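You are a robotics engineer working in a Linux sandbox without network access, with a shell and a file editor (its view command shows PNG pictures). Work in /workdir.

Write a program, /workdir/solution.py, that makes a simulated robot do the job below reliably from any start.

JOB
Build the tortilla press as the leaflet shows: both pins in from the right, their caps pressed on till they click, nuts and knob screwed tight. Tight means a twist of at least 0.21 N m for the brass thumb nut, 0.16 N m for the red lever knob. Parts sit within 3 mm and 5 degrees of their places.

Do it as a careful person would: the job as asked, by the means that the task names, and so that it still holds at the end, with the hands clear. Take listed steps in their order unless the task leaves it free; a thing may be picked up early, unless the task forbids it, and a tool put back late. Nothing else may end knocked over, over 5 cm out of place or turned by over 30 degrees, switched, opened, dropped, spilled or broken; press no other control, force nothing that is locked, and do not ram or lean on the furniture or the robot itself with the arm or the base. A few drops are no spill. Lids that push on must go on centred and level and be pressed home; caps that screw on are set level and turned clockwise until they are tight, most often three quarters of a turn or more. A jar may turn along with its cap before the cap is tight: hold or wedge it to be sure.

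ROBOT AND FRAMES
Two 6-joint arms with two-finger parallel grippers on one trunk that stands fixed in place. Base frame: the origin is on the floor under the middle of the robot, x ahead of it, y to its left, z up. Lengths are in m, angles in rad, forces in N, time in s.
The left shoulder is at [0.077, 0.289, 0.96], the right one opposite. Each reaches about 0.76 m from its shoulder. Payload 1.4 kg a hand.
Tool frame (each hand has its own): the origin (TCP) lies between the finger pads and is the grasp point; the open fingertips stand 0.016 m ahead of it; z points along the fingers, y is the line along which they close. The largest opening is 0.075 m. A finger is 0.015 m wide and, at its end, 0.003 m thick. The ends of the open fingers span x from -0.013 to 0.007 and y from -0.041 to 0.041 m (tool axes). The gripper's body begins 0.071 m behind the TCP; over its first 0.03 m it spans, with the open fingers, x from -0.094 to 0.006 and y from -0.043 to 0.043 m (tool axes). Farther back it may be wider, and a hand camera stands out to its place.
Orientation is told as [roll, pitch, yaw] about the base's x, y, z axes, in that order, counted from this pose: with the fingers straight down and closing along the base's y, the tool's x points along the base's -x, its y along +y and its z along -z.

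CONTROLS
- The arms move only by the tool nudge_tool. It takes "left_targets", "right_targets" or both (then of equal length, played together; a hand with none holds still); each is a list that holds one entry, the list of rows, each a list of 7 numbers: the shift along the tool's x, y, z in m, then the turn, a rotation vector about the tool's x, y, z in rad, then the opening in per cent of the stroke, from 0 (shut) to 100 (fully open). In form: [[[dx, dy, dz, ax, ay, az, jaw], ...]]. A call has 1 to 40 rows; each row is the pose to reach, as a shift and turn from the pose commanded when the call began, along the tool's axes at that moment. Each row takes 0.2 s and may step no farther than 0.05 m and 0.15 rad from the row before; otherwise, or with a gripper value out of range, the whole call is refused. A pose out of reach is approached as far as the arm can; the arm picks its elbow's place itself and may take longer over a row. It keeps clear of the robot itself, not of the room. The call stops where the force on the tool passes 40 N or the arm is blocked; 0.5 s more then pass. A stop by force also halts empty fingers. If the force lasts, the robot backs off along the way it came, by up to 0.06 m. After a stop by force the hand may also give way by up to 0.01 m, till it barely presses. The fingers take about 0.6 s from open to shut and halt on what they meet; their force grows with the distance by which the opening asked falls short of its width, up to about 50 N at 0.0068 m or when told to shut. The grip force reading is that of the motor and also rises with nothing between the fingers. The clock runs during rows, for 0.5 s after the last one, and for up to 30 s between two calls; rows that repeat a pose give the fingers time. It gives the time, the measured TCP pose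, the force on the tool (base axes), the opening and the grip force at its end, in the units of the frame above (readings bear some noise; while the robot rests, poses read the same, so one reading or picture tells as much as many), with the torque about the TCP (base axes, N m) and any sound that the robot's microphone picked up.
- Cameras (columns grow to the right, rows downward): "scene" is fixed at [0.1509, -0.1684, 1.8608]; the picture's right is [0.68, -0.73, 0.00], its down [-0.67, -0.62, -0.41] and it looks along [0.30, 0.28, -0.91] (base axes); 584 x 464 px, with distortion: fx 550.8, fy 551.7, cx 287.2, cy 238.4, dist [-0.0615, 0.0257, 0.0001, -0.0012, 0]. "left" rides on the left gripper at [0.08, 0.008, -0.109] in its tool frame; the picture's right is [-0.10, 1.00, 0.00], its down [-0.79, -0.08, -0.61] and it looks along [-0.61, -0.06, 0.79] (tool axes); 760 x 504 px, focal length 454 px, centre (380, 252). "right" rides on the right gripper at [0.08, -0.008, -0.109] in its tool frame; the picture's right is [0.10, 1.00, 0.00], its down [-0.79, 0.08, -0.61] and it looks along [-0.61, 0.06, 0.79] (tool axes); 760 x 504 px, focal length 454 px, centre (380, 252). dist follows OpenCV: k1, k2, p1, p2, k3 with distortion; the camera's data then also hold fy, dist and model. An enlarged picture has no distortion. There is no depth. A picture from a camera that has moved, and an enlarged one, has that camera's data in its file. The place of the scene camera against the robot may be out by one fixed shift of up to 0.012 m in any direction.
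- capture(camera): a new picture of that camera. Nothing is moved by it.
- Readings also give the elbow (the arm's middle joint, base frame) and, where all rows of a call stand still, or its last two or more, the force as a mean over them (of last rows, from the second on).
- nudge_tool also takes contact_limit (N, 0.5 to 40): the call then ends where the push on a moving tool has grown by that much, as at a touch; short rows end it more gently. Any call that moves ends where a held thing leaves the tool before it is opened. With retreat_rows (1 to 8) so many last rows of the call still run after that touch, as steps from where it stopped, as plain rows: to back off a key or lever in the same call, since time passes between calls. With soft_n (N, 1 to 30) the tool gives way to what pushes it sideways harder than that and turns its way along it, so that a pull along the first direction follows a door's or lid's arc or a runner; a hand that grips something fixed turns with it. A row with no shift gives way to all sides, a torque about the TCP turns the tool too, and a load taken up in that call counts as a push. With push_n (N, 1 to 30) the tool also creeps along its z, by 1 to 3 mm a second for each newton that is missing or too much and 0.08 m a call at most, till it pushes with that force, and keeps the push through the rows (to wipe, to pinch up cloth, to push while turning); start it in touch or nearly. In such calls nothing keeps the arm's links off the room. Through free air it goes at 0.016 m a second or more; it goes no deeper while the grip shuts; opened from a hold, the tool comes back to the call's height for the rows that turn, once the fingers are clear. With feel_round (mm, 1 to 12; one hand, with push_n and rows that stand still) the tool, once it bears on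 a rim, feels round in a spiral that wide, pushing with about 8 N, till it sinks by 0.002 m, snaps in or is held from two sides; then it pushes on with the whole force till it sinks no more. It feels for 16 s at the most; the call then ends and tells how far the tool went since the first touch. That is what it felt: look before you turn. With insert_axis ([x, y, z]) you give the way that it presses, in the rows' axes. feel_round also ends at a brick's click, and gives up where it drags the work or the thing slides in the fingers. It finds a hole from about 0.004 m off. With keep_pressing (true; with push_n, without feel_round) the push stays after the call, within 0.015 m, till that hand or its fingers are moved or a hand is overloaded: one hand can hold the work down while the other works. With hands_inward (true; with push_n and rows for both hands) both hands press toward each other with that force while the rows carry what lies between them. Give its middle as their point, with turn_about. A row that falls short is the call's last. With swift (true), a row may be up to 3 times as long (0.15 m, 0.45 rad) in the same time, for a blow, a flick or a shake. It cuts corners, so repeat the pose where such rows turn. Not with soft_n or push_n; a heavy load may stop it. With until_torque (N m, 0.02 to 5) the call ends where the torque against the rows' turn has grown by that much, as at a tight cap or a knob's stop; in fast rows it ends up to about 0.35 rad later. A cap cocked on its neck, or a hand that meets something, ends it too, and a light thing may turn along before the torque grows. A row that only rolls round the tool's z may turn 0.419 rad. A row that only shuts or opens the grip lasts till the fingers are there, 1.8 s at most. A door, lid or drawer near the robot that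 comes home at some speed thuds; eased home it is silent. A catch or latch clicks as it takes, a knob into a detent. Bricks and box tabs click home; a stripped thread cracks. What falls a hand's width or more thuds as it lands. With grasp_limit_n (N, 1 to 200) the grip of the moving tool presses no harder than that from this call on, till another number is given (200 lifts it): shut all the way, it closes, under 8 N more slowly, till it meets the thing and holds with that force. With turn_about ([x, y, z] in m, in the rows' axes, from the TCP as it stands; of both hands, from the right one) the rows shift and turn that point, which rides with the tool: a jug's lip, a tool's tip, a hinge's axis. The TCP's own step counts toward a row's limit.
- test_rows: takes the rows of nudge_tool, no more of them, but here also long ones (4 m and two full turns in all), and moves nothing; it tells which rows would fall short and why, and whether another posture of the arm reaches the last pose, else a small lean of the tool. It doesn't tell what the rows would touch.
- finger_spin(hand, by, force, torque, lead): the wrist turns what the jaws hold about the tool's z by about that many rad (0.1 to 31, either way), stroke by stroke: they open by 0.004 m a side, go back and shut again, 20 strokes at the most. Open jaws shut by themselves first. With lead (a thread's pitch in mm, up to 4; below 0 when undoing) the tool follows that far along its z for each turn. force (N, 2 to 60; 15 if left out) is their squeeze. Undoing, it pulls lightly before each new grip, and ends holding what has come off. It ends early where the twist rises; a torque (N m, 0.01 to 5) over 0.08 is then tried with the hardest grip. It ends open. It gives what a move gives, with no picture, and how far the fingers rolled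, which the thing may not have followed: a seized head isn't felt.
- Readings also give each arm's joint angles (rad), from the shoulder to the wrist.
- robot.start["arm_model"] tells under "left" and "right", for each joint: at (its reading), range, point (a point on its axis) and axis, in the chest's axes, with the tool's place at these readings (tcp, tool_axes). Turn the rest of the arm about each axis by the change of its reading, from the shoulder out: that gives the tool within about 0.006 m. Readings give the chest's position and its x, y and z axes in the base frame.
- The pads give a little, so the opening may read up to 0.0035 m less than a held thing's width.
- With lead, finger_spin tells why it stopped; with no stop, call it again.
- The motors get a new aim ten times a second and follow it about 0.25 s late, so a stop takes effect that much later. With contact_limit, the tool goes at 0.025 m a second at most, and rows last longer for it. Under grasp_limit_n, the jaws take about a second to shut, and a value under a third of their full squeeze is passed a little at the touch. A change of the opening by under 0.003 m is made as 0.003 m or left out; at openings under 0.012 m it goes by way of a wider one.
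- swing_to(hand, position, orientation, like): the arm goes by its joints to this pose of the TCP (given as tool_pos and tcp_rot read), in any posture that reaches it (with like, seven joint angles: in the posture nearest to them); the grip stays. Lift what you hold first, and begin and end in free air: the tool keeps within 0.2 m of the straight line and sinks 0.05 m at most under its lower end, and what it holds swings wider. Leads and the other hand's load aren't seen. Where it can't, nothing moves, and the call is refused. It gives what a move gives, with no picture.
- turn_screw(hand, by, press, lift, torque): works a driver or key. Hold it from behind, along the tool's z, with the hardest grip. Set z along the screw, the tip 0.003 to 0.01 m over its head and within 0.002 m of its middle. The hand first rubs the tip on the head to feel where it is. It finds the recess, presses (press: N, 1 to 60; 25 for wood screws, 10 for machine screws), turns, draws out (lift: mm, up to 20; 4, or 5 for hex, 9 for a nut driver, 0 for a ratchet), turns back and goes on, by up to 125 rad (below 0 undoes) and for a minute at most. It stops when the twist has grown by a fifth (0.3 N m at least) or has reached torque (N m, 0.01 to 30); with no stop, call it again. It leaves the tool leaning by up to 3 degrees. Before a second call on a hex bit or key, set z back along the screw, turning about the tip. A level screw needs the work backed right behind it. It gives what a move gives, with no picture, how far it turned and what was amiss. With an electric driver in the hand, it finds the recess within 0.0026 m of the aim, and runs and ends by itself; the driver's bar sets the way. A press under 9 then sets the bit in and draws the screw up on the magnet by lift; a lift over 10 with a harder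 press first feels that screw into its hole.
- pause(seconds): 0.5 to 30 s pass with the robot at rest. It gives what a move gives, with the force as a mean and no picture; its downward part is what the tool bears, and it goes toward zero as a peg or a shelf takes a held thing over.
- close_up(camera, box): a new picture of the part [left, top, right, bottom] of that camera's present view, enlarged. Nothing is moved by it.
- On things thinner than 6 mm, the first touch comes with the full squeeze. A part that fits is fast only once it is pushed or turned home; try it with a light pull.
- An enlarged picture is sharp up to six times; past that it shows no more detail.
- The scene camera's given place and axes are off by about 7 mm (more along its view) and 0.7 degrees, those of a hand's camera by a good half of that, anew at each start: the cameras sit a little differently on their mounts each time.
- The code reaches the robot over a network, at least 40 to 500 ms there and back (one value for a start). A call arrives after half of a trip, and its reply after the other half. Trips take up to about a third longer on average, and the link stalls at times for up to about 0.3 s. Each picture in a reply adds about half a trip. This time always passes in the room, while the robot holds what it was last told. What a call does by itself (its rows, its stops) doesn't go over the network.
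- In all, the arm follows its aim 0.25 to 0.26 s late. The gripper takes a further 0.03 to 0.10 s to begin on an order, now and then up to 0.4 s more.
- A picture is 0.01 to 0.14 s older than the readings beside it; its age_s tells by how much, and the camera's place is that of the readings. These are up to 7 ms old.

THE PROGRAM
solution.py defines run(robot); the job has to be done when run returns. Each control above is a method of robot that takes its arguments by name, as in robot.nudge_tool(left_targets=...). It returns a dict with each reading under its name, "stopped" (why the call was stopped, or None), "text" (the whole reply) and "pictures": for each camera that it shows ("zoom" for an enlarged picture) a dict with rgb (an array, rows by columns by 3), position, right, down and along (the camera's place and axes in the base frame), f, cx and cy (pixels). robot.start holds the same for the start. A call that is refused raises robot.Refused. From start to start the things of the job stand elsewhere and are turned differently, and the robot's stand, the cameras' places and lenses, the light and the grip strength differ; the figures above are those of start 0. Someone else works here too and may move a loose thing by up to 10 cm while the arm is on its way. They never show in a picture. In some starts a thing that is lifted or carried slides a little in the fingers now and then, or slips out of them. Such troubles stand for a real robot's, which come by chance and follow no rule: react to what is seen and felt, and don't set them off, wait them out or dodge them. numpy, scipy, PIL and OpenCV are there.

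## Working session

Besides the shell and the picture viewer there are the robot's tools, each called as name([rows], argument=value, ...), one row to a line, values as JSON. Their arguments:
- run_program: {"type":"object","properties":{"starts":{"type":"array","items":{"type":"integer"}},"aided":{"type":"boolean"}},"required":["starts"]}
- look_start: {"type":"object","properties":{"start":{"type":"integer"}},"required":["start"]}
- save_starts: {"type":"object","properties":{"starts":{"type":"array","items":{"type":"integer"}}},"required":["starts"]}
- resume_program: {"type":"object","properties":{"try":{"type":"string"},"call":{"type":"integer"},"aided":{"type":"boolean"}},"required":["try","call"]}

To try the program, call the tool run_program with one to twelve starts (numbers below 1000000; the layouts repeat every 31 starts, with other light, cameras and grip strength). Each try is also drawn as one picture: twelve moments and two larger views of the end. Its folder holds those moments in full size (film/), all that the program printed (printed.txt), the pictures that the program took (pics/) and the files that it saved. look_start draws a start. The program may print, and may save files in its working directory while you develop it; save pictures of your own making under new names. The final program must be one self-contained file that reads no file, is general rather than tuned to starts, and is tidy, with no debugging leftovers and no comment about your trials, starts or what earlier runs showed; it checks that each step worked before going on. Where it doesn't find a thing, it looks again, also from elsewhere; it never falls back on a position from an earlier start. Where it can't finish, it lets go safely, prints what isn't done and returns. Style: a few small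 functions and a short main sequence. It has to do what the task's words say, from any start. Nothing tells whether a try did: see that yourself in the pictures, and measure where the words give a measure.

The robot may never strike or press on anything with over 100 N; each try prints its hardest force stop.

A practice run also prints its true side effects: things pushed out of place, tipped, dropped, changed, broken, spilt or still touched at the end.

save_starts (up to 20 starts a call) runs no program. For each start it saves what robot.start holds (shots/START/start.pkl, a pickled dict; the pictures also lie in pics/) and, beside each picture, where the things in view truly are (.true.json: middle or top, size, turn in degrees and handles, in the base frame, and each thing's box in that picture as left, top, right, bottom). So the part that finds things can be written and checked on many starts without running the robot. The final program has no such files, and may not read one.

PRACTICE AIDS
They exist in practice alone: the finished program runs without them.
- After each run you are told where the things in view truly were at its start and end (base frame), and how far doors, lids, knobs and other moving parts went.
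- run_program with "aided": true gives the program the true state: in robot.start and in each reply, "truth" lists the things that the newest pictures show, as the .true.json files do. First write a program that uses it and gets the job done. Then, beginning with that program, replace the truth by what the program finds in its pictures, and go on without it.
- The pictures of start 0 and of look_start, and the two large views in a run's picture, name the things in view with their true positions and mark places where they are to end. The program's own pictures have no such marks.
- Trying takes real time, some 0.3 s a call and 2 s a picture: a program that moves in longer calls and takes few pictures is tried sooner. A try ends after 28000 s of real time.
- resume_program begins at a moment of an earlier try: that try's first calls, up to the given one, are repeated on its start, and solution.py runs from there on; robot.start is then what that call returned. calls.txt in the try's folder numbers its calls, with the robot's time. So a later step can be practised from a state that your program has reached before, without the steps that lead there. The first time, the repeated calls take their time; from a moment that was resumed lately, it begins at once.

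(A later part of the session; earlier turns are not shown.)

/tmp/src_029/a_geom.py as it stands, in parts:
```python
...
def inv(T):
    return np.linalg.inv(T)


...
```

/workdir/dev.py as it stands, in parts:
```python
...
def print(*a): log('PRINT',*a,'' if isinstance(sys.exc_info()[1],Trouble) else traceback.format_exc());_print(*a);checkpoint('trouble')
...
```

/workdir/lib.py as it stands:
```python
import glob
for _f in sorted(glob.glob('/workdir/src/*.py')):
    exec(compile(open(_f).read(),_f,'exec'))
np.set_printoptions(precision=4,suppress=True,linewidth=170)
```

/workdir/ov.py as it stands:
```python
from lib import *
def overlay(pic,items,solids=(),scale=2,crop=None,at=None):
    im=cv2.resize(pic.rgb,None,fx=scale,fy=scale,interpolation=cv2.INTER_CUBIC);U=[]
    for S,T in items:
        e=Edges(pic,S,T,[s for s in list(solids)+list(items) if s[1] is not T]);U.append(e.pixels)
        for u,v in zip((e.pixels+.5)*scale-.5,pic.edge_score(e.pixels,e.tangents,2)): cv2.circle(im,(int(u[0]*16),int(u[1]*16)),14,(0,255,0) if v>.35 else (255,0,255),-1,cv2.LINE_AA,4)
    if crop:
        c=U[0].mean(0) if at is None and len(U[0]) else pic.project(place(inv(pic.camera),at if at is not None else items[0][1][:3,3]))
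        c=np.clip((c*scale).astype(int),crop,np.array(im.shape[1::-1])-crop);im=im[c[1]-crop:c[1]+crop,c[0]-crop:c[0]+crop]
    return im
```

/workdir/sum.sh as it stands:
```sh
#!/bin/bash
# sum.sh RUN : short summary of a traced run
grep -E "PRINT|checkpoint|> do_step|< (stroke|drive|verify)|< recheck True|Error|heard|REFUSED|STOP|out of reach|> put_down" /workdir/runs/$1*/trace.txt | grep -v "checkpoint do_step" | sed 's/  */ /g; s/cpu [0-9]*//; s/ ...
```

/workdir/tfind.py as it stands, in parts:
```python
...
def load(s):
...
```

run_program(starts=[31,32,33,37,38,39,40,42,43,44,45,46], aided=true)

```text
start 31: the program ran to its end; ended at 3488 s after 1203 calls; force stops 0; side effects: none; picture: runs/029_start31/film.png
truly, at the start (base frame, m): press base middle [0.536, 0.133, 0.772], turned -91.0 degrees; pressing plate middle [0.6, 0.342, 0.774], turned -174.0 degrees; pressure block middle [0.438, 0.378, 0.759], turned -153.0 degrees; lever fork middle [0.654, -0.128, 0.795], turned -92.0 degrees; press lever middle [0.484, 0.577, 0.765], turned -65.0 degrees; long pin middle [0.564, -0.137, 0.764], turned -2.0 degrees; short pin middle [0.505, -0.075, 0.764], turned -2.0 degrees; red pin cap middle [0.502, -0.164, 0.757], turned 178.0 degrees; red pin cap middle [0.5, -0.219, 0.757], turned 178.0 degrees; brass thumb nut middle [0.408, -0.018, 0.758], turned 40.0 degrees; brass thumb nut middle [0.4, -0.096, 0.758], turned 113.0 degrees; red lever knob middle [0.445, -0.227, 0.765], turned -106.0 degrees; red peg middle [0.46, -0.715, 0.748], turned -6.0 degrees; green peg middle [0.465, -0.77, 0.748], turned 5.0 degrees
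truly, at the end (base frame, m): press base middle [0.539, 0.129, 0.772], turned -89.0 degrees; pressing plate middle [0.561, 0.13, 0.796], turned -89.0 degrees; pressure block middle [0.574, 0.13, 0.821], turned -88.0 degrees; lever fork middle [0.438, 0.126, 0.817], turned -89.0 degrees; press lever middle [0.484, 0.577, 0.765], turned -65.0 degrees; long pin middle [0.642, 0.129, 0.781], turned -179.0 degrees; short pin middle [0.504, -0.075, 0.764], turned -2.0 degrees; red pin cap middle [0.64, 0.228, 0.781], turned -179.0 degrees; red pin cap middle [0.499, -0.219, 0.757], turned 178.0 degrees; brass thumb nut middle [0.439, 0.059, 0.798], turned 24.0 degrees; brass thumb nut middle [0.436, 0.195, 0.792], turned 77.0 degrees; red lever knob middle [0.442, -0.226, 0.765], turned -155.0 degrees; red peg middle [0.46, -0.715, 0.748], turned -6.0 degrees; blue prep board middle [0.55, 0.4, 0.744], turned -90.0 degrees
second nut: the fingers have lost the second nut
second nut: the second nut was not found
second nut: the second nut was not found
second nut: the second nut was not found
second nut: the second nut was not found
second nut: the second nut was not found
second nut: the second nut was not found
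second nut: the second nut was not found
second nut: the second nut was not found
Stopped: the second nut could not be fitted. Not done: second nut, lever, short pin, second cap, knob
calls 1203 time 3487.5 cpu 417

start 32: the program ran to its end; ended at 5191 s after 2350 calls; force stops 0; side effects: none; picture: runs/029_start32/film.png
truly, at the start (base frame, m): press base middle [0.455, 0.063, 0.772], turned 89.0 degrees; pressing plate middle [0.457, 0.271, 0.774], turned -90.0 degrees; pressure block middle [0.313, 0.328, 0.759], turned -172.0 degrees; lever fork middle [0.555, -0.17, 0.795], turned -90.0 degrees; press lever middle [0.435, 0.448, 0.768], turned -89.0 degrees; long pin middle [0.465, -0.181, 0.764], turned 0.0 degrees; short pin middle [0.405, -0.121, 0.764], turned 0.0 degrees; red pin cap middle [0.404, -0.21, 0.757], turned 180.0 degrees; red pin cap middle [0.404, -0.265, 0.757], turned 180.0 degrees; brass thumb nut middle [0.288, 0.023, 0.75], turned 159.0 degrees; brass thumb nut middle [0.359, -0.065, 0.758], turned 118.0 degrees; red lever knob middle [0.334, -0.228, 0.765], turned 103.0 degrees; black prep board middle [0.45, -0.18, 0.752], turned -90.0 degrees; blue prep board middle [0.436, 0.353, 0.744], turned -89.0 degrees
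truly, at the end (base frame, m): press base middle [0.459, 0.055, 0.772], turned 85.0 degrees; pressing plate middle [0.437, 0.056, 0.796], turned 85.0 degrees; pressure block middle [0.425, 0.057, 0.821], turned -95.0 degrees; lever fork middle [0.56, 0.046, 0.817], turned 85.0 degrees; press lever middle [0.442, 0.052, 0.852], turned 87.0 degrees; long pin middle [0.356, 0.065, 0.781], turned -5.0 degrees; red pin cap middle [0.557, 0.004, 0.845], turned -3.0 degrees; red pin cap middle [0.347, -0.033, 0.781], turned 175.0 degrees; brass thumb nut middle [0.554, -0.022, 0.792], turned 17.0 degrees; red lever knob middle [0.333, 0.057, 0.879], turned -82.0 degrees; blue prep board middle [0.437, 0.353, 0.744], turned -89.0 degrees; red peg middle [0.36, -0.765, 0.748], turned -6.0 degrees
long pin: the long pin is not home
first cap: the first cap does not go into its place
first cap: the first cap has not clicked
second nut: the fingers have lost the second nut
second nut: the fingers have lost the second nut
second nut: the left arm was stopped
second nut: the fingers have lost the second nut
second nut: the fingers have lost the second nut
second nut: the left arm was stopped
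second nut: the left arm was stopped
second nut: the base was not found
knob: the fingers have lost the knob
knob: the fingers have lost the knob
knob: the knob was not found
knob: the knob was not found
knob: the knob was not found
knob: the knob was not found
knob: the knob was not found
knob: the knob is not where it was
knob: no free way for the right arm
Stopped: the knob could not be fitted. Not done: knob
calls 2350 time 5190.9 cpu 532

start 33: the program ran to its end; ended at 15496 s after 8321 calls; force stops 0; side effects: none; picture: runs/029_start33/film.png
truly, at the start (base frame, m): press base middle [0.565, 0.033, 0.772], turned -91.0 degrees; pressing plate middle [0.581, 0.252, 0.774], turned -96.0 degrees; pressure block middle [0.435, 0.164, 0.757], turned 173.0 degrees; lever fork middle [0.675, -0.201, 0.795], turned -105.0 degrees; press lever middle [0.554, 0.396, 0.768], turned -96.0 degrees; long pin middle [0.57, -0.242, 0.764], turned -1.0 degrees; short pin middle [0.511, -0.181, 0.764], turned -1.0 degrees; red pin cap middle [0.509, -0.27, 0.757], turned 179.0 degrees; red pin cap middle [0.508, -0.325, 0.757], turned 179.0 degrees; brass thumb nut middle [0.453, -0.091, 0.75], turned -56.0 degrees; brass thumb nut middle [0.448, -0.247, 0.758], turned 135.0 degrees; red lever knob middle [0.462, -0.331, 0.765], turned -85.0 degrees; blue prep board middle [0.543, 0.302, 0.744], turned -96.0 degrees
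truly, at the end (base frame, m): press base middle [0.564, 0.021, 0.772], turned -90.0 degrees; pressing plate middle [0.586, 0.021, 0.796], turned -90.0 degrees; pressure block middle [0.599, 0.02, 0.821], turned -90.0 degrees; lever fork middle [0.462, 0.02, 0.817], turned -90.0 degrees; press lever middle [0.554, 0.396, 0.768], turned -96.0 degrees; long pin middle [0.668, 0.02, 0.781], turned -180.0 degrees; short pin middle [0.539, -0.19, 0.764], turned -4.0 degrees; red pin cap middle [0.667, 0.119, 0.781], turned -180.0 degrees; red pin cap middle [0.528, -0.334, 0.757], turned 176.0 degrees; brass thumb nut middle [0.462, 0.089, 0.792], turned -133.0 degrees; brass thumb nut middle [0.462, -0.047, 0.792], turned 129.0 degrees; red lever knob middle [0.475, -0.332, 0.765], turned -165.0 degrees; blue prep board middle [0.543, 0.302, 0.744], turned -96.0 degrees
plate: the left hand is held up by something
long pin: the long pin is not home
first nut: the first nut is stuck
first nut: the first nut is stuck
first nut: the first nut is stuck
first nut: the first nut is stuck
second nut: the second nut does not get tight
second nut: the second nut does not get tight
second nut: the fingers have lost the second nut
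second nut: the second nut does not get tight
second nut: the fingers have lost the second nut
second nut: the fingers have lost the second nut
second nut: the fingers have lost the second nut
second nut: the second nut does not get tight
second nut: the fingers have lost the second nut
Stopped: the second nut could not be fitted. Not done: second nut, lever, short pin, second cap, knob
calls 8321 time 15496.0 cpu 682

start 37: the program ran to its end; ended at 2750 s after 1273 calls; force stops 0; side effects: none; picture: runs/029_start37/film.png
truly, at the start (base frame, m): press base middle [0.533, 0.173, 0.772], turned -91.0 degrees; pressing plate middle [0.598, 0.397, 0.774], turned -88.0 degrees; pressure block middle [0.389, 0.327, 0.756], turned -169.0 degrees; lever fork middle [0.655, -0.07, 0.795], turned -90.0 degrees; press lever middle [0.551, 0.535, 0.768], turned -88.0 degrees; long pin middle [0.565, -0.081, 0.764], turned 0.0 degrees; short pin middle [0.505, -0.021, 0.764], turned 0.0 degrees; red pin cap middle [0.504, -0.11, 0.757], turned 180.0 degrees; red pin cap middle [0.504, -0.165, 0.757], turned 180.0 degrees; brass thumb nut middle [0.416, 0.026, 0.758], turned 77.0 degrees; brass thumb nut middle [0.453, -0.025, 0.758], turned -117.0 degrees; red lever knob middle [0.439, -0.133, 0.765], turned -158.0 degrees; red peg middle [0.46, -0.665, 0.748], turned -6.0 degrees; blue prep board middle [0.553, 0.44, 0.744], turned -88.0 degrees; green peg middle [0.465, -0.72, 0.748], turned 5.0 degrees; pink peg middle [0.45, -0.775, 0.748], turned -2.0 degrees
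truly, at the end (base frame, m): press base middle [0.532, 0.173, 0.772], turned -91.0 degrees; pressing plate middle [0.555, 0.172, 0.796], turned -91.0 degrees; pressure block middle [0.568, 0.171, 0.821], turned -92.0 degrees; lever fork middle [0.431, 0.175, 0.817], turned -91.0 degrees; press lever middle [0.549, 0.171, 0.852], turned -92.0 degrees; long pin middle [0.636, 0.171, 0.781], turned 179.0 degrees; short pin middle [0.43, 0.173, 0.844], turned 179.0 degrees; red pin cap middle [0.638, 0.27, 0.781], turned 179.0 degrees; brass thumb nut middle [0.43, 0.107, 0.792], turned 65.0 degrees; brass thumb nut middle [0.432, 0.243, 0.792], turned -142.0 degrees; red lever knob middle [0.658, 0.168, 0.879], turned 131.0 degrees; red peg middle [0.46, -0.665, 0.748], turned -6.0 degrees; blue prep board middle [0.553, 0.44, 0.744], turned -88.0 degrees; green peg middle [0.465, -0.72, 0.748], turned 5.0 degrees
first nut: the first nut is not where it was
calls 1273 time 2750.2 cpu 266

start 38: the program ran to its end; ended at 4016 s after 1666 calls; force stops 0; side effects: none; picture: runs/029_start38/film.png
truly, at the start (base frame, m): press base middle [0.56, 0.13, 0.772], turned -90.0 degrees; pressing plate middle [0.548, 0.338, 0.774], turned -171.0 degrees; pressure block middle [0.407, 0.357, 0.759], turned 101.0 degrees; lever fork middle [0.668, -0.099, 0.795], turned -72.0 degrees; press lever middle [0.539, 0.491, 0.768], turned -92.0 degrees; long pin middle [0.565, -0.131, 0.764], turned 0.0 degrees; short pin middle [0.505, -0.071, 0.764], turned 0.0 degrees; red pin cap middle [0.504, -0.16, 0.757], turned 180.0 degrees; red pin cap middle [0.504, -0.215, 0.757], turned 180.0 degrees; brass thumb nut middle [0.513, 0.01, 0.75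], turned -97.0 degrees; brass thumb nut middle [0.408, -0.113, 0.758], turned -55.0 degrees; red lever knob middle [0.412, -0.238, 0.765], turned 177.0 degrees; red peg middle [0.46, -0.715, 0.748], turned -6.0 degrees; green peg middle [0.465, -0.77, 0.748], turned 5.0 degrees
truly, at the end (base frame, m): press base middle [0.551, 0.124, 0.772], turned -90.0 degrees; pressing plate middle [0.573, 0.123, 0.796], turned -90.0 degrees; pressure block middle [0.587, 0.122, 0.821], turned 87.0 degrees; lever fork middle [0.45, 0.125, 0.817], turned -90.0 degrees; press lever middle [0.569, 0.123, 0.852], turned -91.0 degrees; long pin middle [0.655, 0.122, 0.781], turned 180.0 degrees; short pin middle [0.45, 0.123, 0.844], turned 180.0 degrees; red pin cap middle [0.655, 0.221, 0.781], turned 180.0 degrees; red pin cap middle [0.451, 0.167, 0.844], turned 180.0 degrees; brass thumb nut middle [0.449, 0.056, 0.792], turned -116.0 degrees; brass thumb nut middle [0.45, 0.192, 0.792], turned -93.0 degrees; red lever knob middle [0.679, 0.122, 0.879], turned 120.0 degrees; blue prep board middle [0.534, 0.396, 0.744], turned -92.0 degrees; red peg middle [0.46, -0.715, 0.748], turned -6.0 degrees
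long pin: the long pin is not home
second nut: the second nut is stuck
second nut: the second nut is stuck
second nut: the fingers have lost the second nut
lever: the lever is not where it was
second cap: the fingers missed the second cap
second cap: the fingers missed the second cap
second cap: the fingers missed the second cap
knob: the knob is not where it was
knob: the knob is not where it was
knob: the fingers have lost the knob
knob: the fingers have lost the knob
calls 1666 time 4015.5 cpu 379

start 39: the program ran to its end; ended at 2149 s after 744 calls; force stops 0; side effects: none; picture: runs/029_start39/film.png
truly, at the start (base frame, m): press base middle [0.517, 0.185, 0.772], turned 95.0 degrees; pressing plate middle [0.542, 0.407, 0.774], turned -91.0 degrees; pressure block middle [0.346, 0.342, 0.759], turned -104.0 degrees; lever fork middle [0.605, -0.07, 0.795], turned -90.0 degrees; press lever middle [0.502, 0.548, 0.768], turned -91.0 degrees; long pin middle [0.515, -0.081, 0.764], turned 0.0 degrees; short pin middle [0.455, -0.021, 0.764], turned 0.0 degrees; red pin cap middle [0.454, -0.11, 0.757], turned 180.0 degrees; red pin cap middle [0.454, -0.165, 0.757], turned 180.0 degrees; brass thumb nut middle [0.335, 0.051, 0.75], turned 42.0 degrees; brass thumb nut middle [0.33, -0.065, 0.75], turned 135.0 degrees; red lever knob middle [0.37, -0.166, 0.765], turned 178.0 degrees; black prep board middle [0.5, -0.08, 0.752], turned -90.0 degrees; blue prep board middle [0.499, 0.453, 0.744], turned -91.0 degrees
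truly, at the end (base frame, m): press base middle [0.517, 0.185, 0.772], turned 95.0 degrees; pressing plate middle [0.496, 0.182, 0.796], turned 95.0 degrees; pressure block middle [0.482, 0.181, 0.821], turned -85.0 degrees; lever fork middle [0.494, 0.516, 0.785], turned 172.0 degrees; press lever middle [0.502, 0.552, 0.768], turned -92.0 degrees; long pin middle [0.414, 0.176, 0.781], turned -175.0 degrees; short pin middle [0.455, -0.021, 0.764], turned 0.0 degrees; red pin cap middle [0.424, 0.078, 0.781], turned 5.0 degrees; red pin cap middle [0.454, -0.165, 0.757], turned 180.0 degrees; brass thumb nut middle [0.335, 0.051, 0.75], turned 42.0 degrees; brass thumb nut middle [0.33, -0.065, 0.75], turned 135.0 degrees; red lever knob middle [0.37, -0.161, 0.765], turned 105.0 degrees; red peg middle [0.41, -0.665, 0.748], turned -6.0 degrees; blue prep board middle [0.499, 0.453, 0.744], turned -91.0 degrees; green peg middle [0.415, -0.72, 0.748], turned 5.0 degrees; pink peg middle [0.4, -0.775, 0.748], turned -2.0 degrees
plate: the left arm was stopped
long pin: the long pin is not home
fork: the left arm was stopped
fork: the fork was not found
fork: the fork was not found
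fork: the fork was not found
fork: the fork was not found
fork: the fork was not found
fork: the fork was not found
fork: the fork was not found
fork: the fork was not found
Stopped: the fork could not be fitted. Not done: fork, first nut, second nut, lever, short pin, second cap, knob
calls 744 time 2148.8 cpu 277

start 40: the program ran to its end; ended at 2979 s after 1325 calls; force stops 0; side effects: none; picture: runs/029_start40/film.png
truly, at the start (base frame, m): press base middle [0.51, 0.158, 0.772], turned -90.0 degrees; pressing plate middle [0.542, 0.383, 0.774], turned -89.0 degrees; pressure block middle [0.394, 0.385, 0.759], turned 174.0 degrees; lever fork middle [0.587, -0.061, 0.795], turned 96.0 degrees; press lever middle [0.496, 0.522, 0.768], turned -89.0 degrees; long pin middle [0.515, -0.131, 0.764], turned 0.0 degrees; short pin middle [0.455, -0.071, 0.764], turned 0.0 degrees; red pin cap middle [0.454, -0.16, 0.757], turned 180.0 degrees; red pin cap middle [0.454, -0.215, 0.757], turned 180.0 degrees; brass thumb nut middle [0.338, 0.045, 0.75], turned -104.0 degrees; brass thumb nut middle [0.358, -0.113, 0.758], turned -169.0 degrees; red lever knob middle [0.37, -0.174, 0.765], turned 36.0 degrees; red peg middle [0.41, -0.715, 0.748], turned -6.0 degrees; blue prep board middle [0.498, 0.427, 0.744], turned -89.0 degrees; green peg middle [0.415, -0.77, 0.748], turned 5.0 degrees; black prep board middle [0.5, -0.13, 0.752], turned -90.0 degrees
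truly, at the end (base frame, m): press base middle [0.509, 0.156, 0.772], turned -91.0 degrees; pressing plate middle [0.531, 0.156, 0.796], turned -90.0 degrees; pressure block middle [0.544, 0.156, 0.821], turned 88.0 degrees; lever fork middle [0.407, 0.158, 0.817], turned -91.0 degrees; press lever middle [0.526, 0.156, 0.852], turned -91.0 degrees; long pin middle [0.613, 0.154, 0.781], turned 180.0 degrees; short pin middle [0.408, 0.155, 0.844], turned 179.0 degrees; red pin cap middle [0.408, 0.199, 0.844], turned -1.0 degrees; red pin cap middle [0.613, 0.253, 0.781], turned 180.0 degrees; brass thumb nut middle [0.407, 0.089, 0.792], turned -130.0 degrees; brass thumb nut middle [0.409, 0.225, 0.792], turned 159.0 degrees; red lever knob middle [0.635, 0.155, 0.879], turned 149.0 degrees; blue prep board middle [0.498, 0.427, 0.744], turned -89.0 degrees; red peg middle [0.41, -0.715, 0.748], turned -6.0 degrees
second cap: the fingers missed the second cap
knob: the fingers have lost the knob
knob: the fingers have lost the knob
calls 1325 time 2978.6 cpu 307

start 42: the program ran to its end; ended at 2605 s after 875 calls; force stops 0; side effects: press fork on the floor; picture: runs/029_start42/film.png
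truly, at the start (base frame, m): press base middle [0.489, 0.187, 0.772], turned -89.0 degrees; pressing plate middle [0.548, 0.406, 0.774], turned -92.0 degrees; pressure block middle [0.401, 0.434, 0.759], turned 38.0 degrees; lever fork middle [0.575, -0.008, 0.795], turned -78.0 degrees; press lever middle [0.474, 0.615, 0.764], turned -97.0 degrees; long pin middle [0.515, -0.081, 0.764], turned 0.0 degrees; short pin middle [0.455, -0.021, 0.764], turned 0.0 degrees; red pin cap middle [0.454, -0.11, 0.757], turned 180.0 degrees; red pin cap middle [0.454, -0.165, 0.757], turned 180.0 degrees; brass thumb nut middle [0.327, 0.005, 0.753], turned 94.0 degrees; brass thumb nut middle [0.369, -0.069, 0.758], turned -15.0 degrees; red lever knob middle [0.395, -0.129, 0.765], turned 4.0 degrees; red peg middle [0.41, -0.665, 0.748], turned -6.0 degrees; blue prep board middle [0.506, 0.452, 0.744], turned -92.0 degrees; black prep board middle [0.5, -0.08, 0.752], turned -90.0 degrees; green peg middle [0.415, -0.72, 0.748], turned 5.0 degrees
truly, at the end (base frame, m): press base middle [0.489, 0.187, 0.772], turned -89.0 degrees; pressing plate middle [0.511, 0.188, 0.796], turned -88.0 degrees; pressure block middle [0.524, 0.188, 0.821], turned 92.0 degrees; lever fork middle [0.068, 0.381, 0.019], turned -117.0 degrees; press lever middle [0.474, 0.615, 0.764], turned -97.0 degrees; long pin middle [0.593, 0.189, 0.781], turned -178.0 degrees; short pin middle [0.455, -0.021, 0.764], turned 0.0 degrees; red pin cap middle [0.59, 0.288, 0.781], turned -179.0 degrees; red pin cap middle [0.454, -0.165, 0.757], turned 180.0 degrees; brass thumb nut middle [0.327, 0.005, 0.753], turned 94.0 degrees; brass thumb nut middle [0.369, -0.069, 0.758], turned -15.0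 degrees; red lever knob middle [0.395, -0.132, 0.765], turned -58.0 degrees; blue prep board middle [0.506, 0.452, 0.744], turned -92.0 degrees; red peg middle [0.41, -0.665, 0.748], turned -6.0 degrees; green peg middle [0.415, -0.72, 0.748], turned 5.0 degrees
fork: the fork was not found
fork: the fork was not found
fork: the fork was not found
fork: the fork was not found
fork: the fork was not found
fork: the fork was not found
fork: the fork was not found
fork: the fork was not found
fork: the fork was not found
Stopped: the fork could not be fitted. Not done: fork, first nut, second nut, lever, short pin, second cap, knob
calls 875 time 2605.2 cpu 333

start 43: the program ran to its end; ended at 3034 s after 1235 calls; force stops 0; side effects: none; picture: runs/029_start43/film.png
truly, at the start (base frame, m): press base middle [0.401, 0.043, 0.772], turned -90.0 degrees; pressing plate middle [0.454, 0.277, 0.774], turned -91.0 degrees; pressure block middle [0.266, 0.251, 0.759], turned -83.0 degrees; lever fork middle [0.505, -0.22, 0.795], turned -90.0 degrees; press lever middle [0.386, 0.424, 0.768], turned -100.0 degrees; long pin middle [0.415, -0.231, 0.764], turned 0.0 degrees; short pin middle [0.355, -0.171, 0.764], turned 0.0 degrees; red pin cap middle [0.354, -0.26, 0.757], turned 180.0 degrees; red pin cap middle [0.354, -0.315, 0.757], turned 180.0 degrees; brass thumb nut middle [0.327, -0.09, 0.75], turned -132.0 degrees; brass thumb nut middle [0.298, -0.157, 0.758], turned -111.0 degrees; red lever knob middle [0.258, -0.325, 0.765], turned 118.0 degrees; black prep board middle [0.4, -0.23, 0.752], turned -90.0 degrees; blue prep board middle [0.411, 0.323, 0.744], turned -91.0 degrees; press leaflet middle [0.697, 0.056, 0.873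], turned -93.0 degrees
truly, at the end (base frame, m): press base middle [0.402, 0.043, 0.772], turned -90.0 degrees; pressing plate middle [0.424, 0.044, 0.796], turned -90.0 degrees; pressure block middle [0.437, 0.043, 0.821], turned -92.0 degrees; lever fork middle [0.3, 0.044, 0.817], turned -90.0 degrees; press lever middle [0.418, 0.042, 0.852], turned -91.0 degrees; long pin middle [0.506, 0.042, 0.781], turned -180.0 degrees; short pin middle [0.3, 0.041, 0.844], turned 0.0 degrees; red pin cap middle [0.506, 0.141, 0.781], turned -180.0 degrees; red pin cap middle [0.3, 0.085, 0.844], turned -180.0 degrees; brass thumb nut middle [0.3, -0.025, 0.792], turned -155.0 degrees; brass thumb nut middle [0.301, 0.111, 0.792], turned -169.0 degrees; red lever knob middle [0.527, 0.041, 0.879], turned -142.0 degrees; blue prep board middle [0.411, 0.323, 0.744], turned -91.0 degrees; black prep board middle [0.399, -0.229, 0.752], turned -90.0 degrees
lever: the lever is not home
calls 1235 time 3034.1 cpu 260

start 44: the program ran to its end; ended at 2296 s after 804 calls; force stops 0; side effects: none; picture: runs/029_start44/film.png
truly, at the start (base frame, m): press base middle [0.505, 0.146, 0.772], turned -93.0 degrees; pressing plate middle [0.543, 0.36, 0.774], turned -89.0 degrees; pressure block middle [0.362, 0.383, 0.759], turned -59.0 degrees; lever fork middle [0.604, -0.121, 0.795], turned -87.0 degrees; press lever middle [0.447, 0.518, 0.768], turned -66.0 degrees; long pin middle [0.515, -0.136, 0.764], turned 3.0 degrees; short pin middle [0.452, -0.079, 0.764], turned 3.0 degrees; red pin cap middle [0.455, -0.168, 0.757], turned -177.0 degrees; red pin cap middle [0.458, -0.223, 0.757], turned -177.0 degrees; brass thumb nut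 middle [0.407, -0.022, 0.758], turned 95.0 degrees; brass thumb nut middle [0.37, -0.099, 0.758], turned -55.0 degrees; red lever knob middle [0.401, -0.241, 0.765], turned 105.0 degrees; red peg middle [0.41, -0.715, 0.748], turned -6.0 degrees; black prep board middle [0.499, -0.136, 0.752], turned -87.0 degrees; blue prep board middle [0.499, 0.404, 0.744], turned -89.0 degrees; green peg middle [0.415, -0.77, 0.748], turned 5.0 degrees
truly, at the end (base frame, m): press base middle [0.505, 0.146, 0.772], turned -93.0 degrees; pressing plate middle [0.527, 0.145, 0.796], turned -92.0 degrees; pressure block middle [0.539, 0.144, 0.821], turned -92.0 degrees; lever fork middle [0.34, 0.212, 0.775], turned -150.0 degrees; press lever middle [0.447, 0.518, 0.768], turned -66.0 degrees; long pin middle [0.608, 0.141, 0.781], turned 178.0 degrees; short pin middle [0.451, -0.079, 0.764], turned 3.0 degrees; red pin cap middle [0.612, 0.24, 0.781], turned 178.0 degrees; red pin cap middle [0.457, -0.223, 0.757], turned -177.0 degrees; brass thumb nut middle [0.406, -0.021, 0.758], turned 95.0 degrees; brass thumb nut middle [0.37, -0.098, 0.758], turned -55.0 degrees; red lever knob middle [0.398, -0.242, 0.765], turned 164.0 degrees; blue prep board middle [0.499, 0.404, 0.744], turned -89.0 degrees; red peg middle [0.41, -0.715, 0.748], turned -6.0 degrees; green peg middle [0.415, -0.77, 0.748], turned 5.0 degrees
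block: the left arm was stopped
fork: the fork was not found
fork: the fork was not found
fork: the fork was not found
fork: the fork was not found
fork: the fork was not found
fork: the fork was not found
fork: the fork was not found
fork: the fork was not found
fork: the fork was not found
Stopped: the fork could not be fitted. Not done: fork, first nut, second nut, lever, short pin, second cap, knob
calls 804 time 2295.5 cpu 341

start 45: the program ran to its end; ended at 2602 s after 1229 calls; force stops 0; side effects: none; picture: runs/029_start45/film.png
truly, at the start (base frame, m): press base middle [0.417, 0.125, 0.772], turned -88.0 degrees; pressing plate middle [0.443, 0.355, 0.774], turned -90.0 degrees; pressure block middle [0.258, 0.256, 0.758], turned -118.0 degrees; lever fork middle [0.509, -0.118, 0.795], turned -90.0 degrees; press lever middle [0.401, 0.495, 0.768], turned -90.0 degrees; long pin middle [0.419, -0.129, 0.764], turned 0.0 degrees; short pin middle [0.359, -0.069, 0.764], turned 0.0 degrees; red pin cap middle [0.358, -0.158, 0.757], turned 180.0 degrees; red pin cap middle [0.358, -0.213, 0.757], turned 180.0 degrees; brass thumb nut middle [0.263, -0.004, 0.758], turned -178.0 degrees; brass thumb nut middle [0.253, -0.091, 0.758], turned 36.0 degrees; red lever knob middle [0.267, -0.218, 0.765], turned -157.0 degrees; black prep board middle [0.404, -0.128, 0.752], turned -90.0 degrees; blue prep board middle [0.4, 0.4, 0.744], turned -90.0 degrees; press leaflet middle [0.708, 0.044, 0.873], turned -98.0 degrees
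truly, at the end (base frame, m): press base middle [0.417, 0.125, 0.772], turned -88.0 degrees; pressing plate middle [0.439, 0.127, 0.796], turned -88.0 degrees; pressure block middle [0.451, 0.127, 0.821], turned -90.0 degrees; lever fork middle [0.316, 0.122, 0.817], turned -88.0 degrees; press lever middle [0.435, 0.122, 0.852], turned -90.0 degrees; long pin middle [0.521, 0.126, 0.781], turned -178.0 degrees; short pin middle [0.317, 0.12, 0.844], turned -178.0 degrees; red pin cap middle [0.315, 0.164, 0.844], turned -178.0 degrees; red pin cap middle [0.517, 0.224, 0.781], turned -178.0 degrees; brass thumb nut middle [0.318, 0.054, 0.792], turned 110.0 degrees; brass thumb nut middle [0.313, 0.19, 0.792], turned 7.0 degrees; red lever knob middle [0.545, 0.122, 0.879], turned -128.0 degrees; blue prep board middle [0.4, 0.4, 0.744], turned -90.0 degrees; red peg middle [0.31, -0.715, 0.748], turned -6.0 degrees; green peg middle [0.315, -0.77, 0.748], turned 5.0 degrees
lever: the lever is not home
calls 1229 time 2601.5 cpu 223

start 46: the program ran to its end; ended at 3438 s after 1371 calls; force stops 0; side effects: none; picture: runs/029_start46/film.png
truly, at the start (base frame, m): press base middle [0.488, 0.021, 0.772], turned -88.0 degrees; pressing plate middle [0.552, 0.252, 0.774], turned -89.0 degrees; pressure block middle [0.4, 0.219, 0.759], turned 1.0 degrees; lever fork middle [0.633, -0.22, 0.795], turned -179.0 degrees; press lever middle [0.466, 0.476, 0.766], turned 169.0 degrees; long pin middle [0.515, -0.231, 0.764], turned 0.0 degrees; short pin middle [0.455, -0.171, 0.764], turned 0.0 degrees; red pin cap middle [0.454, -0.26, 0.757], turned 180.0 degrees; red pin cap middle [0.454, -0.315, 0.757], turned 180.0 degrees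; brass thumb nut middle [0.355, -0.106, 0.758], turned 70.0 degrees; brass thumb nut middle [0.39, -0.215, 0.758], turned -90.0 degrees; red lever knob middle [0.37, -0.327, 0.765], turned 148.0 degrees; black prep board middle [0.5, -0.23, 0.752], turned -90.0 degrees; blue prep board middle [0.508, 0.296, 0.744], turned -89.0 degrees
truly, at the end (base frame, m): press base middle [0.484, 0.019, 0.772], turned -90.0 degrees; pressing plate middle [0.506, 0.02, 0.796], turned -90.0 degrees; pressure block middle [0.518, 0.019, 0.821], turned 91.0 degrees; lever fork middle [0.383, 0.018, 0.817], turned -90.0 degrees; press lever middle [0.502, 0.02, 0.852], turned -90.0 degrees; long pin middle [0.588, 0.019, 0.781], turned -179.0 degrees; short pin middle [0.383, 0.017, 0.844], turned -180.0 degrees; red pin cap middle [0.591, 0.125, 0.749], turned 179.0 degrees; red pin cap middle [0.587, 0.118, 0.781], turned -179.0 degrees; brass thumb nut middle [0.383, -0.049, 0.792], turned 25.0 degrees; brass thumb nut middle [0.382, 0.087, 0.792], turned -144.0 degrees; red lever knob middle [0.371, -0.325, 0.765], turned 83.0 degrees; blue prep board middle [0.508, 0.296, 0.744], turned -89.0 degrees
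first cap: the first cap has not clicked
second cap: no grasp brings the second cap to its place
second cap: no grasp brings the second cap to its place
second cap: no grasp brings the second cap to its place
second cap: no grasp brings the second cap to its place
second cap: no grasp brings the second cap to its place
second cap: no grasp brings the second cap to its place
second cap: no grasp brings the second cap to its place
second cap: no grasp brings the second cap to its place
second cap: no grasp brings the second cap to its place
Stopped: the second cap could not be fitted. Not done: second cap, knob
calls 1371 time 3438.3 cpu 801
```

```bash
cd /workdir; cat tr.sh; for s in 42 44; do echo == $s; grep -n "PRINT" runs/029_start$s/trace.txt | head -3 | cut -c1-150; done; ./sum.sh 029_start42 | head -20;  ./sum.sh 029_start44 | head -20
```

```text
#!/bin/bash
# tr.sh RUN FROM TO [grep -v pattern]
awk -v a=$2 -v b=$3 '($1~/^[0-9]+$/ && $1>=a && $1<=b) || /^[A-Za-z<].*(Error|Trouble)/' /workdir/runs/$1*/trace.txt | grep -v -E "${4:-^$}" | sed -e 's/true tilt/t/; s/  */ /g; s/, /,/g; s/ cpu [0-9]*//; s/ None//; s/nudge //' | cut -c1-${W:-150}
== 42
884: 401  929.0  PRINT fork: the fork was not found 
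984: 447 1095.0  PRINT fork: the fork was not found 
1210: 544 1443.7  PRINT fork: the fork was not found 
== 44
783: 356  800.5  PRINT block: the left arm was stopped 
1051: 461 1089.8  PRINT fork: the fork was not found 
1149: 504 1243.4  PRINT fork: the fork was not found 
 21 65.0 > do_step plate
 25 94.3 < recheck True 
 63 165.9 < drive True [0.2 0.0 0.8] turn [-0.1 0.0 0.2] 
 72 189.4 < verify [-0.1 -0.0 -0.3] turn [-0.1 0.3 0.2] 
 72 189.4 > do_step long pin
 90 255.0 > put_down station(left)
 159 372.2 < drive True [0.3 -0.4 0.1] turn [-0.3 -0.5 0.3] 
 161 373.6 < drive True [-0.5 -0.0 -0.3] turn [-0.2 -0.1 0.0] 
 191 413.1 < drive True [-0.2 -1.1 0.4] turn [-0.2 0.0 -0.0] 
 199 439.4 < verify [0.5 -0.2 0.3] turn [-0.0 -0.2 -0.0] 
 199 439.4 > do_step first cap
 244 541.2 < drive True [-0.6 0.3 -1.6] turn [0.1 0.1 0.2] 
 259 559.3 . nudge l 3 w16.7 g58.5 F[-0.7, 18.2, -0.1] T[0.35, 0.02, -0.06] heard: snap
 284 608.0 < verify [0.0 0.1 -0.0] turn [-0.1 -0.0 -0.0] 
 284 608.0 > do_step block
 300 646.9 > put_down station(left)
 311 661.8 . nudge l 5 w74.8 g0.0 F[0.6, -0.1, -0.5] T[0.01, -0.02, -0.02] heard: thud, thud
 340 720.2 < drive True [-0.1 -0.5 0.5] turn [0.2 -0.0 0.1] 
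 349 742.1 < verify [-0.1 -0.1 0.4] turn [0.0 0.0 -0.0] 
 349 742.1 > do_step fork
 21 72.5 > do_step plate
 56 166.1 < drive True [0.6 0.2 0.1] turn [-0.0 0.1 0.2] 
 65 189.9 < verify [-0.0 -0.8 -0.4] turn [0.0 0.1 0.1] 
 65 189.9 > do_step long pin
 84 247.5 > put_down station(right)
 140 348.4 < drive True [-0.3 0.1 -0.1] turn [0.1 0.2 -0.2] 
 178 398.4 < drive True [0.4 -1.4 -0.1] turn [-0.5 -0.1 -0.2] 
 186 429.0 < verify [0.7 -0.8 1.0] turn [-0.1 0.0 0.0] 
 186 429.0 > do_step first cap
 209 521.0 > put_down station(left)
 235 583.9 > put_down station(right)
 299 704.7 < drive True [0.0 -0.2 -0.5] turn [-0.0 -0.1 -0.0] 
 316 726.2 . nudge l 3 w16.8 g51.9 F[0.4, 20.7, -0.1] T[0.12, -0.02, 0.0] heard: snap
 341 769.0 < verify [0.0 0.1 0.0] turn [-0.1 0.0 0.0] 
 341 769.0 > do_step block
 356 800.5 . nudge l 40 w0.0 g35.2 F[0.4, -0.4, -0.4] T[0.01, 0.03, 0.0] STOP stopped in row 6 (left hand): the held thing left the tool; th
 356 800.5 PRINT block: the left arm was stopped 
 356 800.5 == checkpoint trouble
 403 901.2 < drive True [-0.2 0.6 0.4] turn [-0.2 -0.1 -0.1] 
 412 923.6 < verify [0.1 -0.2 0.5] turn [0.0 -0.1 -0.1] 
```

```bash
cd /workdir && W=170 ./tr.sh 029_start42 290 312 'see . (long|first|base)|park'; echo; W=170 ./tr.sh 029_start44 200 213 'see . (long|first|base)|park'
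```

```text
 290 625.7 > recheck left fork
 290 625.7 < recheck False
 290 625.7 see l fork n504 sh0.78 m0.65 [-5.8 3.6 0.6] [-0.2 0.7 1.0] err[-9.0 8.8 1.5] t 0 yaw -148.0
 291 634.6 . l 34 w34.3 g0.1 F[0.73,0.47,0.55] T[0.02,0.02,0.03] 
 292 634.6 > recheck left fork
 292 634.6 < recheck False
 292 634.6 see l fork n504 sh0.78 m0.66 [-0.3 1.1 -1.3] [ 0.1 0.0 -0.1] err[-8.5 9.5 0.2] t 0 yaw -148.0
 292 634.6 < inspect True
 292 634.6 > plan_fetch fork
 292 634.6 < plan_fetch [[[station(left),station(left)],]]
 292 634.6 > pick_up fork station(left)
 292 634.6 > take_hold left fork
 293 639.3 . l 14 w74.5 g0.0 F[-0.8,0.36,0.14] T[0.03,-0.03,0.01] 
 294 639.3 see l plate n379 sh0.72 m0.61 [-0.1 -0.4 -0.7] [-0.0 0.2 -0.0] err[-9.1 11.3 -0.5] t 0 yaw -88.0
 294 639.3 see l fork n412 sh0.79 m0.75 [ 0.2 -0.2 0.2] [-0.1 0.0 0.1] err[-8.6 9.3 0.2] t 0 yaw -148.0
 295 641.0 . l 3 w74.5 g0.2 F[0.0,-0.2,0.5] T[-0.01,0.01,-0.04] 
 295 641.0 settled 1.3
 296 641.0 see l plate n379 sh0.72 m0.59 [ 0.4 -0.2 -0.3] [ 0.0 -0.0 -0.0] err[-9.2 11.3 -0.6] t 0 yaw -88.0
 296 641.0 see l fork n436 sh0.78 m0.72 [ 0.2 -0.0 -0.1] [-0.1 -0.0 0.1] err[-8.6 9.3 0.3] t 0 yaw -148.0
 297 642.5 . l 2 w74.5 g0.0 F[0.1,0.0,0.0] T[0.01,0.01,0.01] 
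 297 642.5 settled 0.9
 298 644.0 . l 4 w59.8 g58.1 F[-0.07,0.0,-0.08] T[0.01,0.0,0.01] 
 299 645.5 . l 4 w59.8 g58.4 F[-0.1,0.4,-2.1] T[-0.01,0.02,0.01] 
 300 646.9 . l 4 w59.8 g57.7 F[0.7,0.5,-1.9] T[-0.01,-0.02,0.0] 
 300 646.9 < fetch station(left)
 300 646.9 > put_down station(left)
 300 646.9 > carry station(left)
 301 646.9 see l plate n132 sh0.75 m0.58 [-0.0 -0.4 -0.3] [-0.1 0.1 0.2] err[-9.2 11.2 -0.6] t 0 yaw -88.0
 301 646.9 see l fork n432 sh0.79 m0.75 [ 0.3 -0.5 0.5] [-0.3 0.1 -0.0] err[-8.0 8.9 1.4] t 0 yaw -148.0
 302 651.0 . l 14 w59.8 g58.0 F[0.63,-0.35,-0.95] T[0.02,0.01,-0.02] 
 302 651.0 < carry
 303 651.0 see l plate n76 sh0.77 m0.56 [ 0.7 -0.2 0.3] [-0.0 -0.1 0.1] err[-9.1 11.3 -0.6] t 0 yaw -88.0
 303 651.0 see l fork n432 sh0.79 m0.73 [-0.0 -0.1 -0.0] [-0.0 0.1 -0.0] err[-7.9 7.7 1.8] t 1 yaw -89.0
 304 652.7 . l 3 w59.8 g57.6 F[0.0,-0.3,-0.6] T[0.01,0.02,-0.03] 
 304 652.7 settled 1.3
 305 654.2 . l 4 w59.8 g57.9 F[0.4,0.5,0.2] T[0.0,0.02,0.01] 
 306 655.2 . l 2 w59.8 g58.0 F[-0.1,0.4,-1.5] T[0.01,0.03,0.01] 
 307 656.3 . l 2 w59.8 g58.1 F[0.4,1.4,1.8] T[-0.03,0.12,-0.03] 
 308 657.6 . l 3 w59.8 g58.2 F[-2.3,1.7,7.8] T[-0.19,0.34,-0.11] 
 308 657.6 > let_go left
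 309 658.6 . l 2 w59.8 g58.1 F[-0.1,-0.3,-0.1] T[-0.03,0.01,-0.01] 
 310 660.1 . l 4 w74.8 g0.1 F[-0.28,0.27,0.04] T[-0.01,0.0,0.02] 
 311 661.8 . l 5 w74.8 g0.0 F[0.6,-0.1,-0.5] T[0.01,-0.02,-0.02] heard: thud,thud
 311 661.8 < make_room
 311 661.8 > locate block
 311 661.8 > inspect block
 312 668.5 . l 27 w74.8 g0.0 F[-0.08,-0.2,-0.02] T[-0.01,0.04,0.01] 

 200 509.8 see l plate n221 sh0.73 m0.56 [ 0.1 0.6 -0.2] [-0.1 0.1 0.2] err[-3.2 2.4 -0.7] t 0 yaw -92.0
 200 509.8 see l fork n317 sh0.76 m0.69 [-0.0 0.0 0.1] [ 0.0 0.1 -0.2] err[-3.2 2.4 0.4] t 0 yaw -91.0
 201 511.6 . l 3 w74.8 g0.1 F[-0.1,-0.5,-0.5] T[0.04,0.01,0.02] 
 201 511.6 settled 1.0
 202 511.6 see l plate n196 sh0.74 m0.47 [0.2 0.3 0.3] [ 0.0 -0.0 0.1] err[-3.3 2.5 -0.8] t 0 yaw -92.0
 202 511.6 see l fork n356 sh0.76 m0.69 [-0.2 -0.2 0.0] [-0.0 0.1 0.1] err[-3.2 2.4 0.4] t 0 yaw -91.0
 203 513.1 . l 2 w74.8 g0.1 F[-0.1,0.8,0.6] T[-0.02,0.03,0.01] 
 204 514.2 . l 2 w74.8 g0.0 F[-2.1,0.6,-0.3] T[0.02,0.03,0.03] 
 205 515.4 . l 2 w74.8 g0.0 F[-0.7,-0.2,0.8] T[0.0,0.0,0.02] 
 206 516.5 . l 2 w74.8 g0.0 F[0.3,-0.1,0.3] T[0.05,0.02,0.02] 
 206 516.5 settled 1.2
 207 518.0 . l 4 w59.6 g52.0 F[-0.36,-0.18,0.61] T[0.02,0.0,0.04] 
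 208 519.5 . l 4 w59.6 g52.0 F[-0.2,1.2,-2.2] T[-0.01,-0.02,-0.04] 
 209 521.0 . l 4 w59.6 g52.3 F[-0.6,-0.1,-1.4] T[-0.01,-0.03,0.0] 
 209 521.0 < fetch station(left)
 209 521.0 > put_down station(left)
 209 521.0 > carry station(left)
 210 521.0 see l plate n31 sh0.77 m0.67 [-0.1 0.1 0.5] [ 0.0 -0.0 0.1] err[-3.3 2.6 -0.8] t 0 yaw -92.0
 210 521.0 see l fork n350 sh0.77 m0.72 [-0.5 0.0 0.2] [ 0.0 0.1 -0.1] err[-3.2 1.8 1.4] t 0 yaw -92.0
 211 524.5 . l 11 w59.6 g51.2 F[1.18,-0.29,-1.09] T[-0.03,0.05,0.05] 
 211 524.5 < carry
 212 524.5 see l plate n163 sh0.71 m0.54 [-0.2 -0.4 0.3] [-0.0 0.1 0.2] err[-3.4 2.5 -0.7] t 0 yaw -92.0
 212 524.5 see l fork n352 sh0.76 m0.71 [0.0 0.1 0.1] [ 0.0 -0.1 -0.0] err[-3.0 2.4 1.8] t 0 yaw -123.0
 213 526.4 . l 3 w59.6 g51.8 F[1.0,-0.8,-0.2] T[-0.03,0.0,0.0] 
 213 526.4 settled 1.1
```

```bash
cd /workdir && W=170 ./tr.sh 029_start44 214 222 'see . (long|first|base|plate)|park'; cat show.py | head -30; cat cp.py; cat > /tmp/d4.py <<'EOF'
import sys;sys.path.insert(0,'/workdir')
import pickle,numpy as np
np.set_printoptions(precision=3,suppress=True,linewidth=200)
for run,n in (('029_start42',303),('029_start44',212)):
    L=pickle.load(open(f'runs/{run}/looks.pkl','rb'))
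    l=[l for l in L if l['n']==n][-1]
    print(run,'fork in base',(np.linalg.inv(l['all']['base'])@l['all']['fork'])[:3,3],'tool',l['tool'][:3,2],l['all']['fork'][:3,3])
EOF
python /tmp/d4.py; python show.py 029_start42 303r 313r; cp /tmp/m.png /tmp/m1.png
```

```text
 214 527.8 . l 3 w59.6 g52.2 F[0.2,0.6,-0.2] T[-0.02,0.01,0.03] 
 215 528.9 . l 2 w59.6 g52.4 F[-0.2,-0.8,-1.2] T[0.02,0.06,-0.01] 
 216 530.3 . l 3 w59.6 g52.4 F[0.7,0.0,-0.5] T[-0.04,0.01,0.01] 
 217 531.4 . l 2 w59.6 g51.6 F[-0.3,-1.1,-0.6] T[0.01,0.07,-0.03] 
 218 532.5 . l 2 w59.6 g52.4 F[-0.5,0.0,-0.7] T[0.01,0.02,-0.01] 
 218 532.5 > let_go left
 219 533.6 . l 2 w59.6 g51.8 F[-1.1,0.3,-1.8] T[-0.05,-0.05,0.04] 
 220 535.1 . l 4 w74.8 g0.3 F[0.76,-0.18,-0.08] T[-0.03,-0.01,0.01] 
 221 536.8 . l 5 w74.8 g0.1 F[0.7,-0.4,-0.1] T[0.01,0.0,0.01] 
 221 536.8 < make_room
 221 536.8 > locate first cap
 221 536.8 > inspect first cap
 222 542.2 . l 23 w74.8 g0.0 F[-0.04,-0.25,-0.05] T[0.02,-0.01,0.03] 
"""show.py RUN n[:crop] ... : overlays of tracked parts on the pictures of these calls -> /tmp/m.png"""
from ov import *
from mont import mont
import sys,pickle
run=glob.glob('/workdir/runs/'+sys.argv[1]+'*')[0];looks=pickle.load(open(run+'/looks.pkl','rb'));K=dict(PARTS);ims=[]
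for a in sys.argv[2:]:
    n,_,name=a.partition(':');raw=n.endswith('r');n=int(n.rstrip('r'));L=[l for l in looks if l['n']==n];l=L[-1]
    pic=Picture(dict(rgb=cv2.imread(f'{run}/p{n}.jpg')[...,::-1].copy(),f=l['f'],cx=l['c'][0],cy=l['c'][1]),l['camera'])
    names=list(dict.fromkeys(x['name'] for x in L[::-1]));items=[] if raw else [(K[m].shape,l['all'][m]) for m in names]
    name=name.replace('_',' ')
    at=place(l['all'][name],K[name].lead) if name else None
    im=overlay(pic,items,hand_solids(l['tool'],l['width'])[1:],2 if name else 1,250 if name else None,at)
    im=np.ascontiguousarray(im);cv2.putText(im,str(n),(5,20),0,.7,(255,255,0),2);ims.append(im)
mont(ims,min(len(ims),3 if ims[0].shape[1]<600 else 2))
from lib import *
import pickle,sys
CONFIG={}
_src=open('/workdir/dev.py').read()
exec(_src[:_src.index('def short')])
def load_cp(run,n):
    return Loader(open(glob.glob(f'/workdir/runs/{run}*')[0]+f'/cp_{n}.pkl','rb')).load()[1]
np.set_printoptions(precision=3,suppress=True,linewidth=170,floatmode='maxprec')
029_start42 fork in base [-0.099 -0.032  0.1  ] tool [ 0.501  0.031 -0.865] [0.392 0.161 0.84 ]
029_start44 fork in base [-0.101  0.036  0.1  ] tool [ 0.42  -0.268 -0.867] [0.411 0.188 0.84 ]
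```

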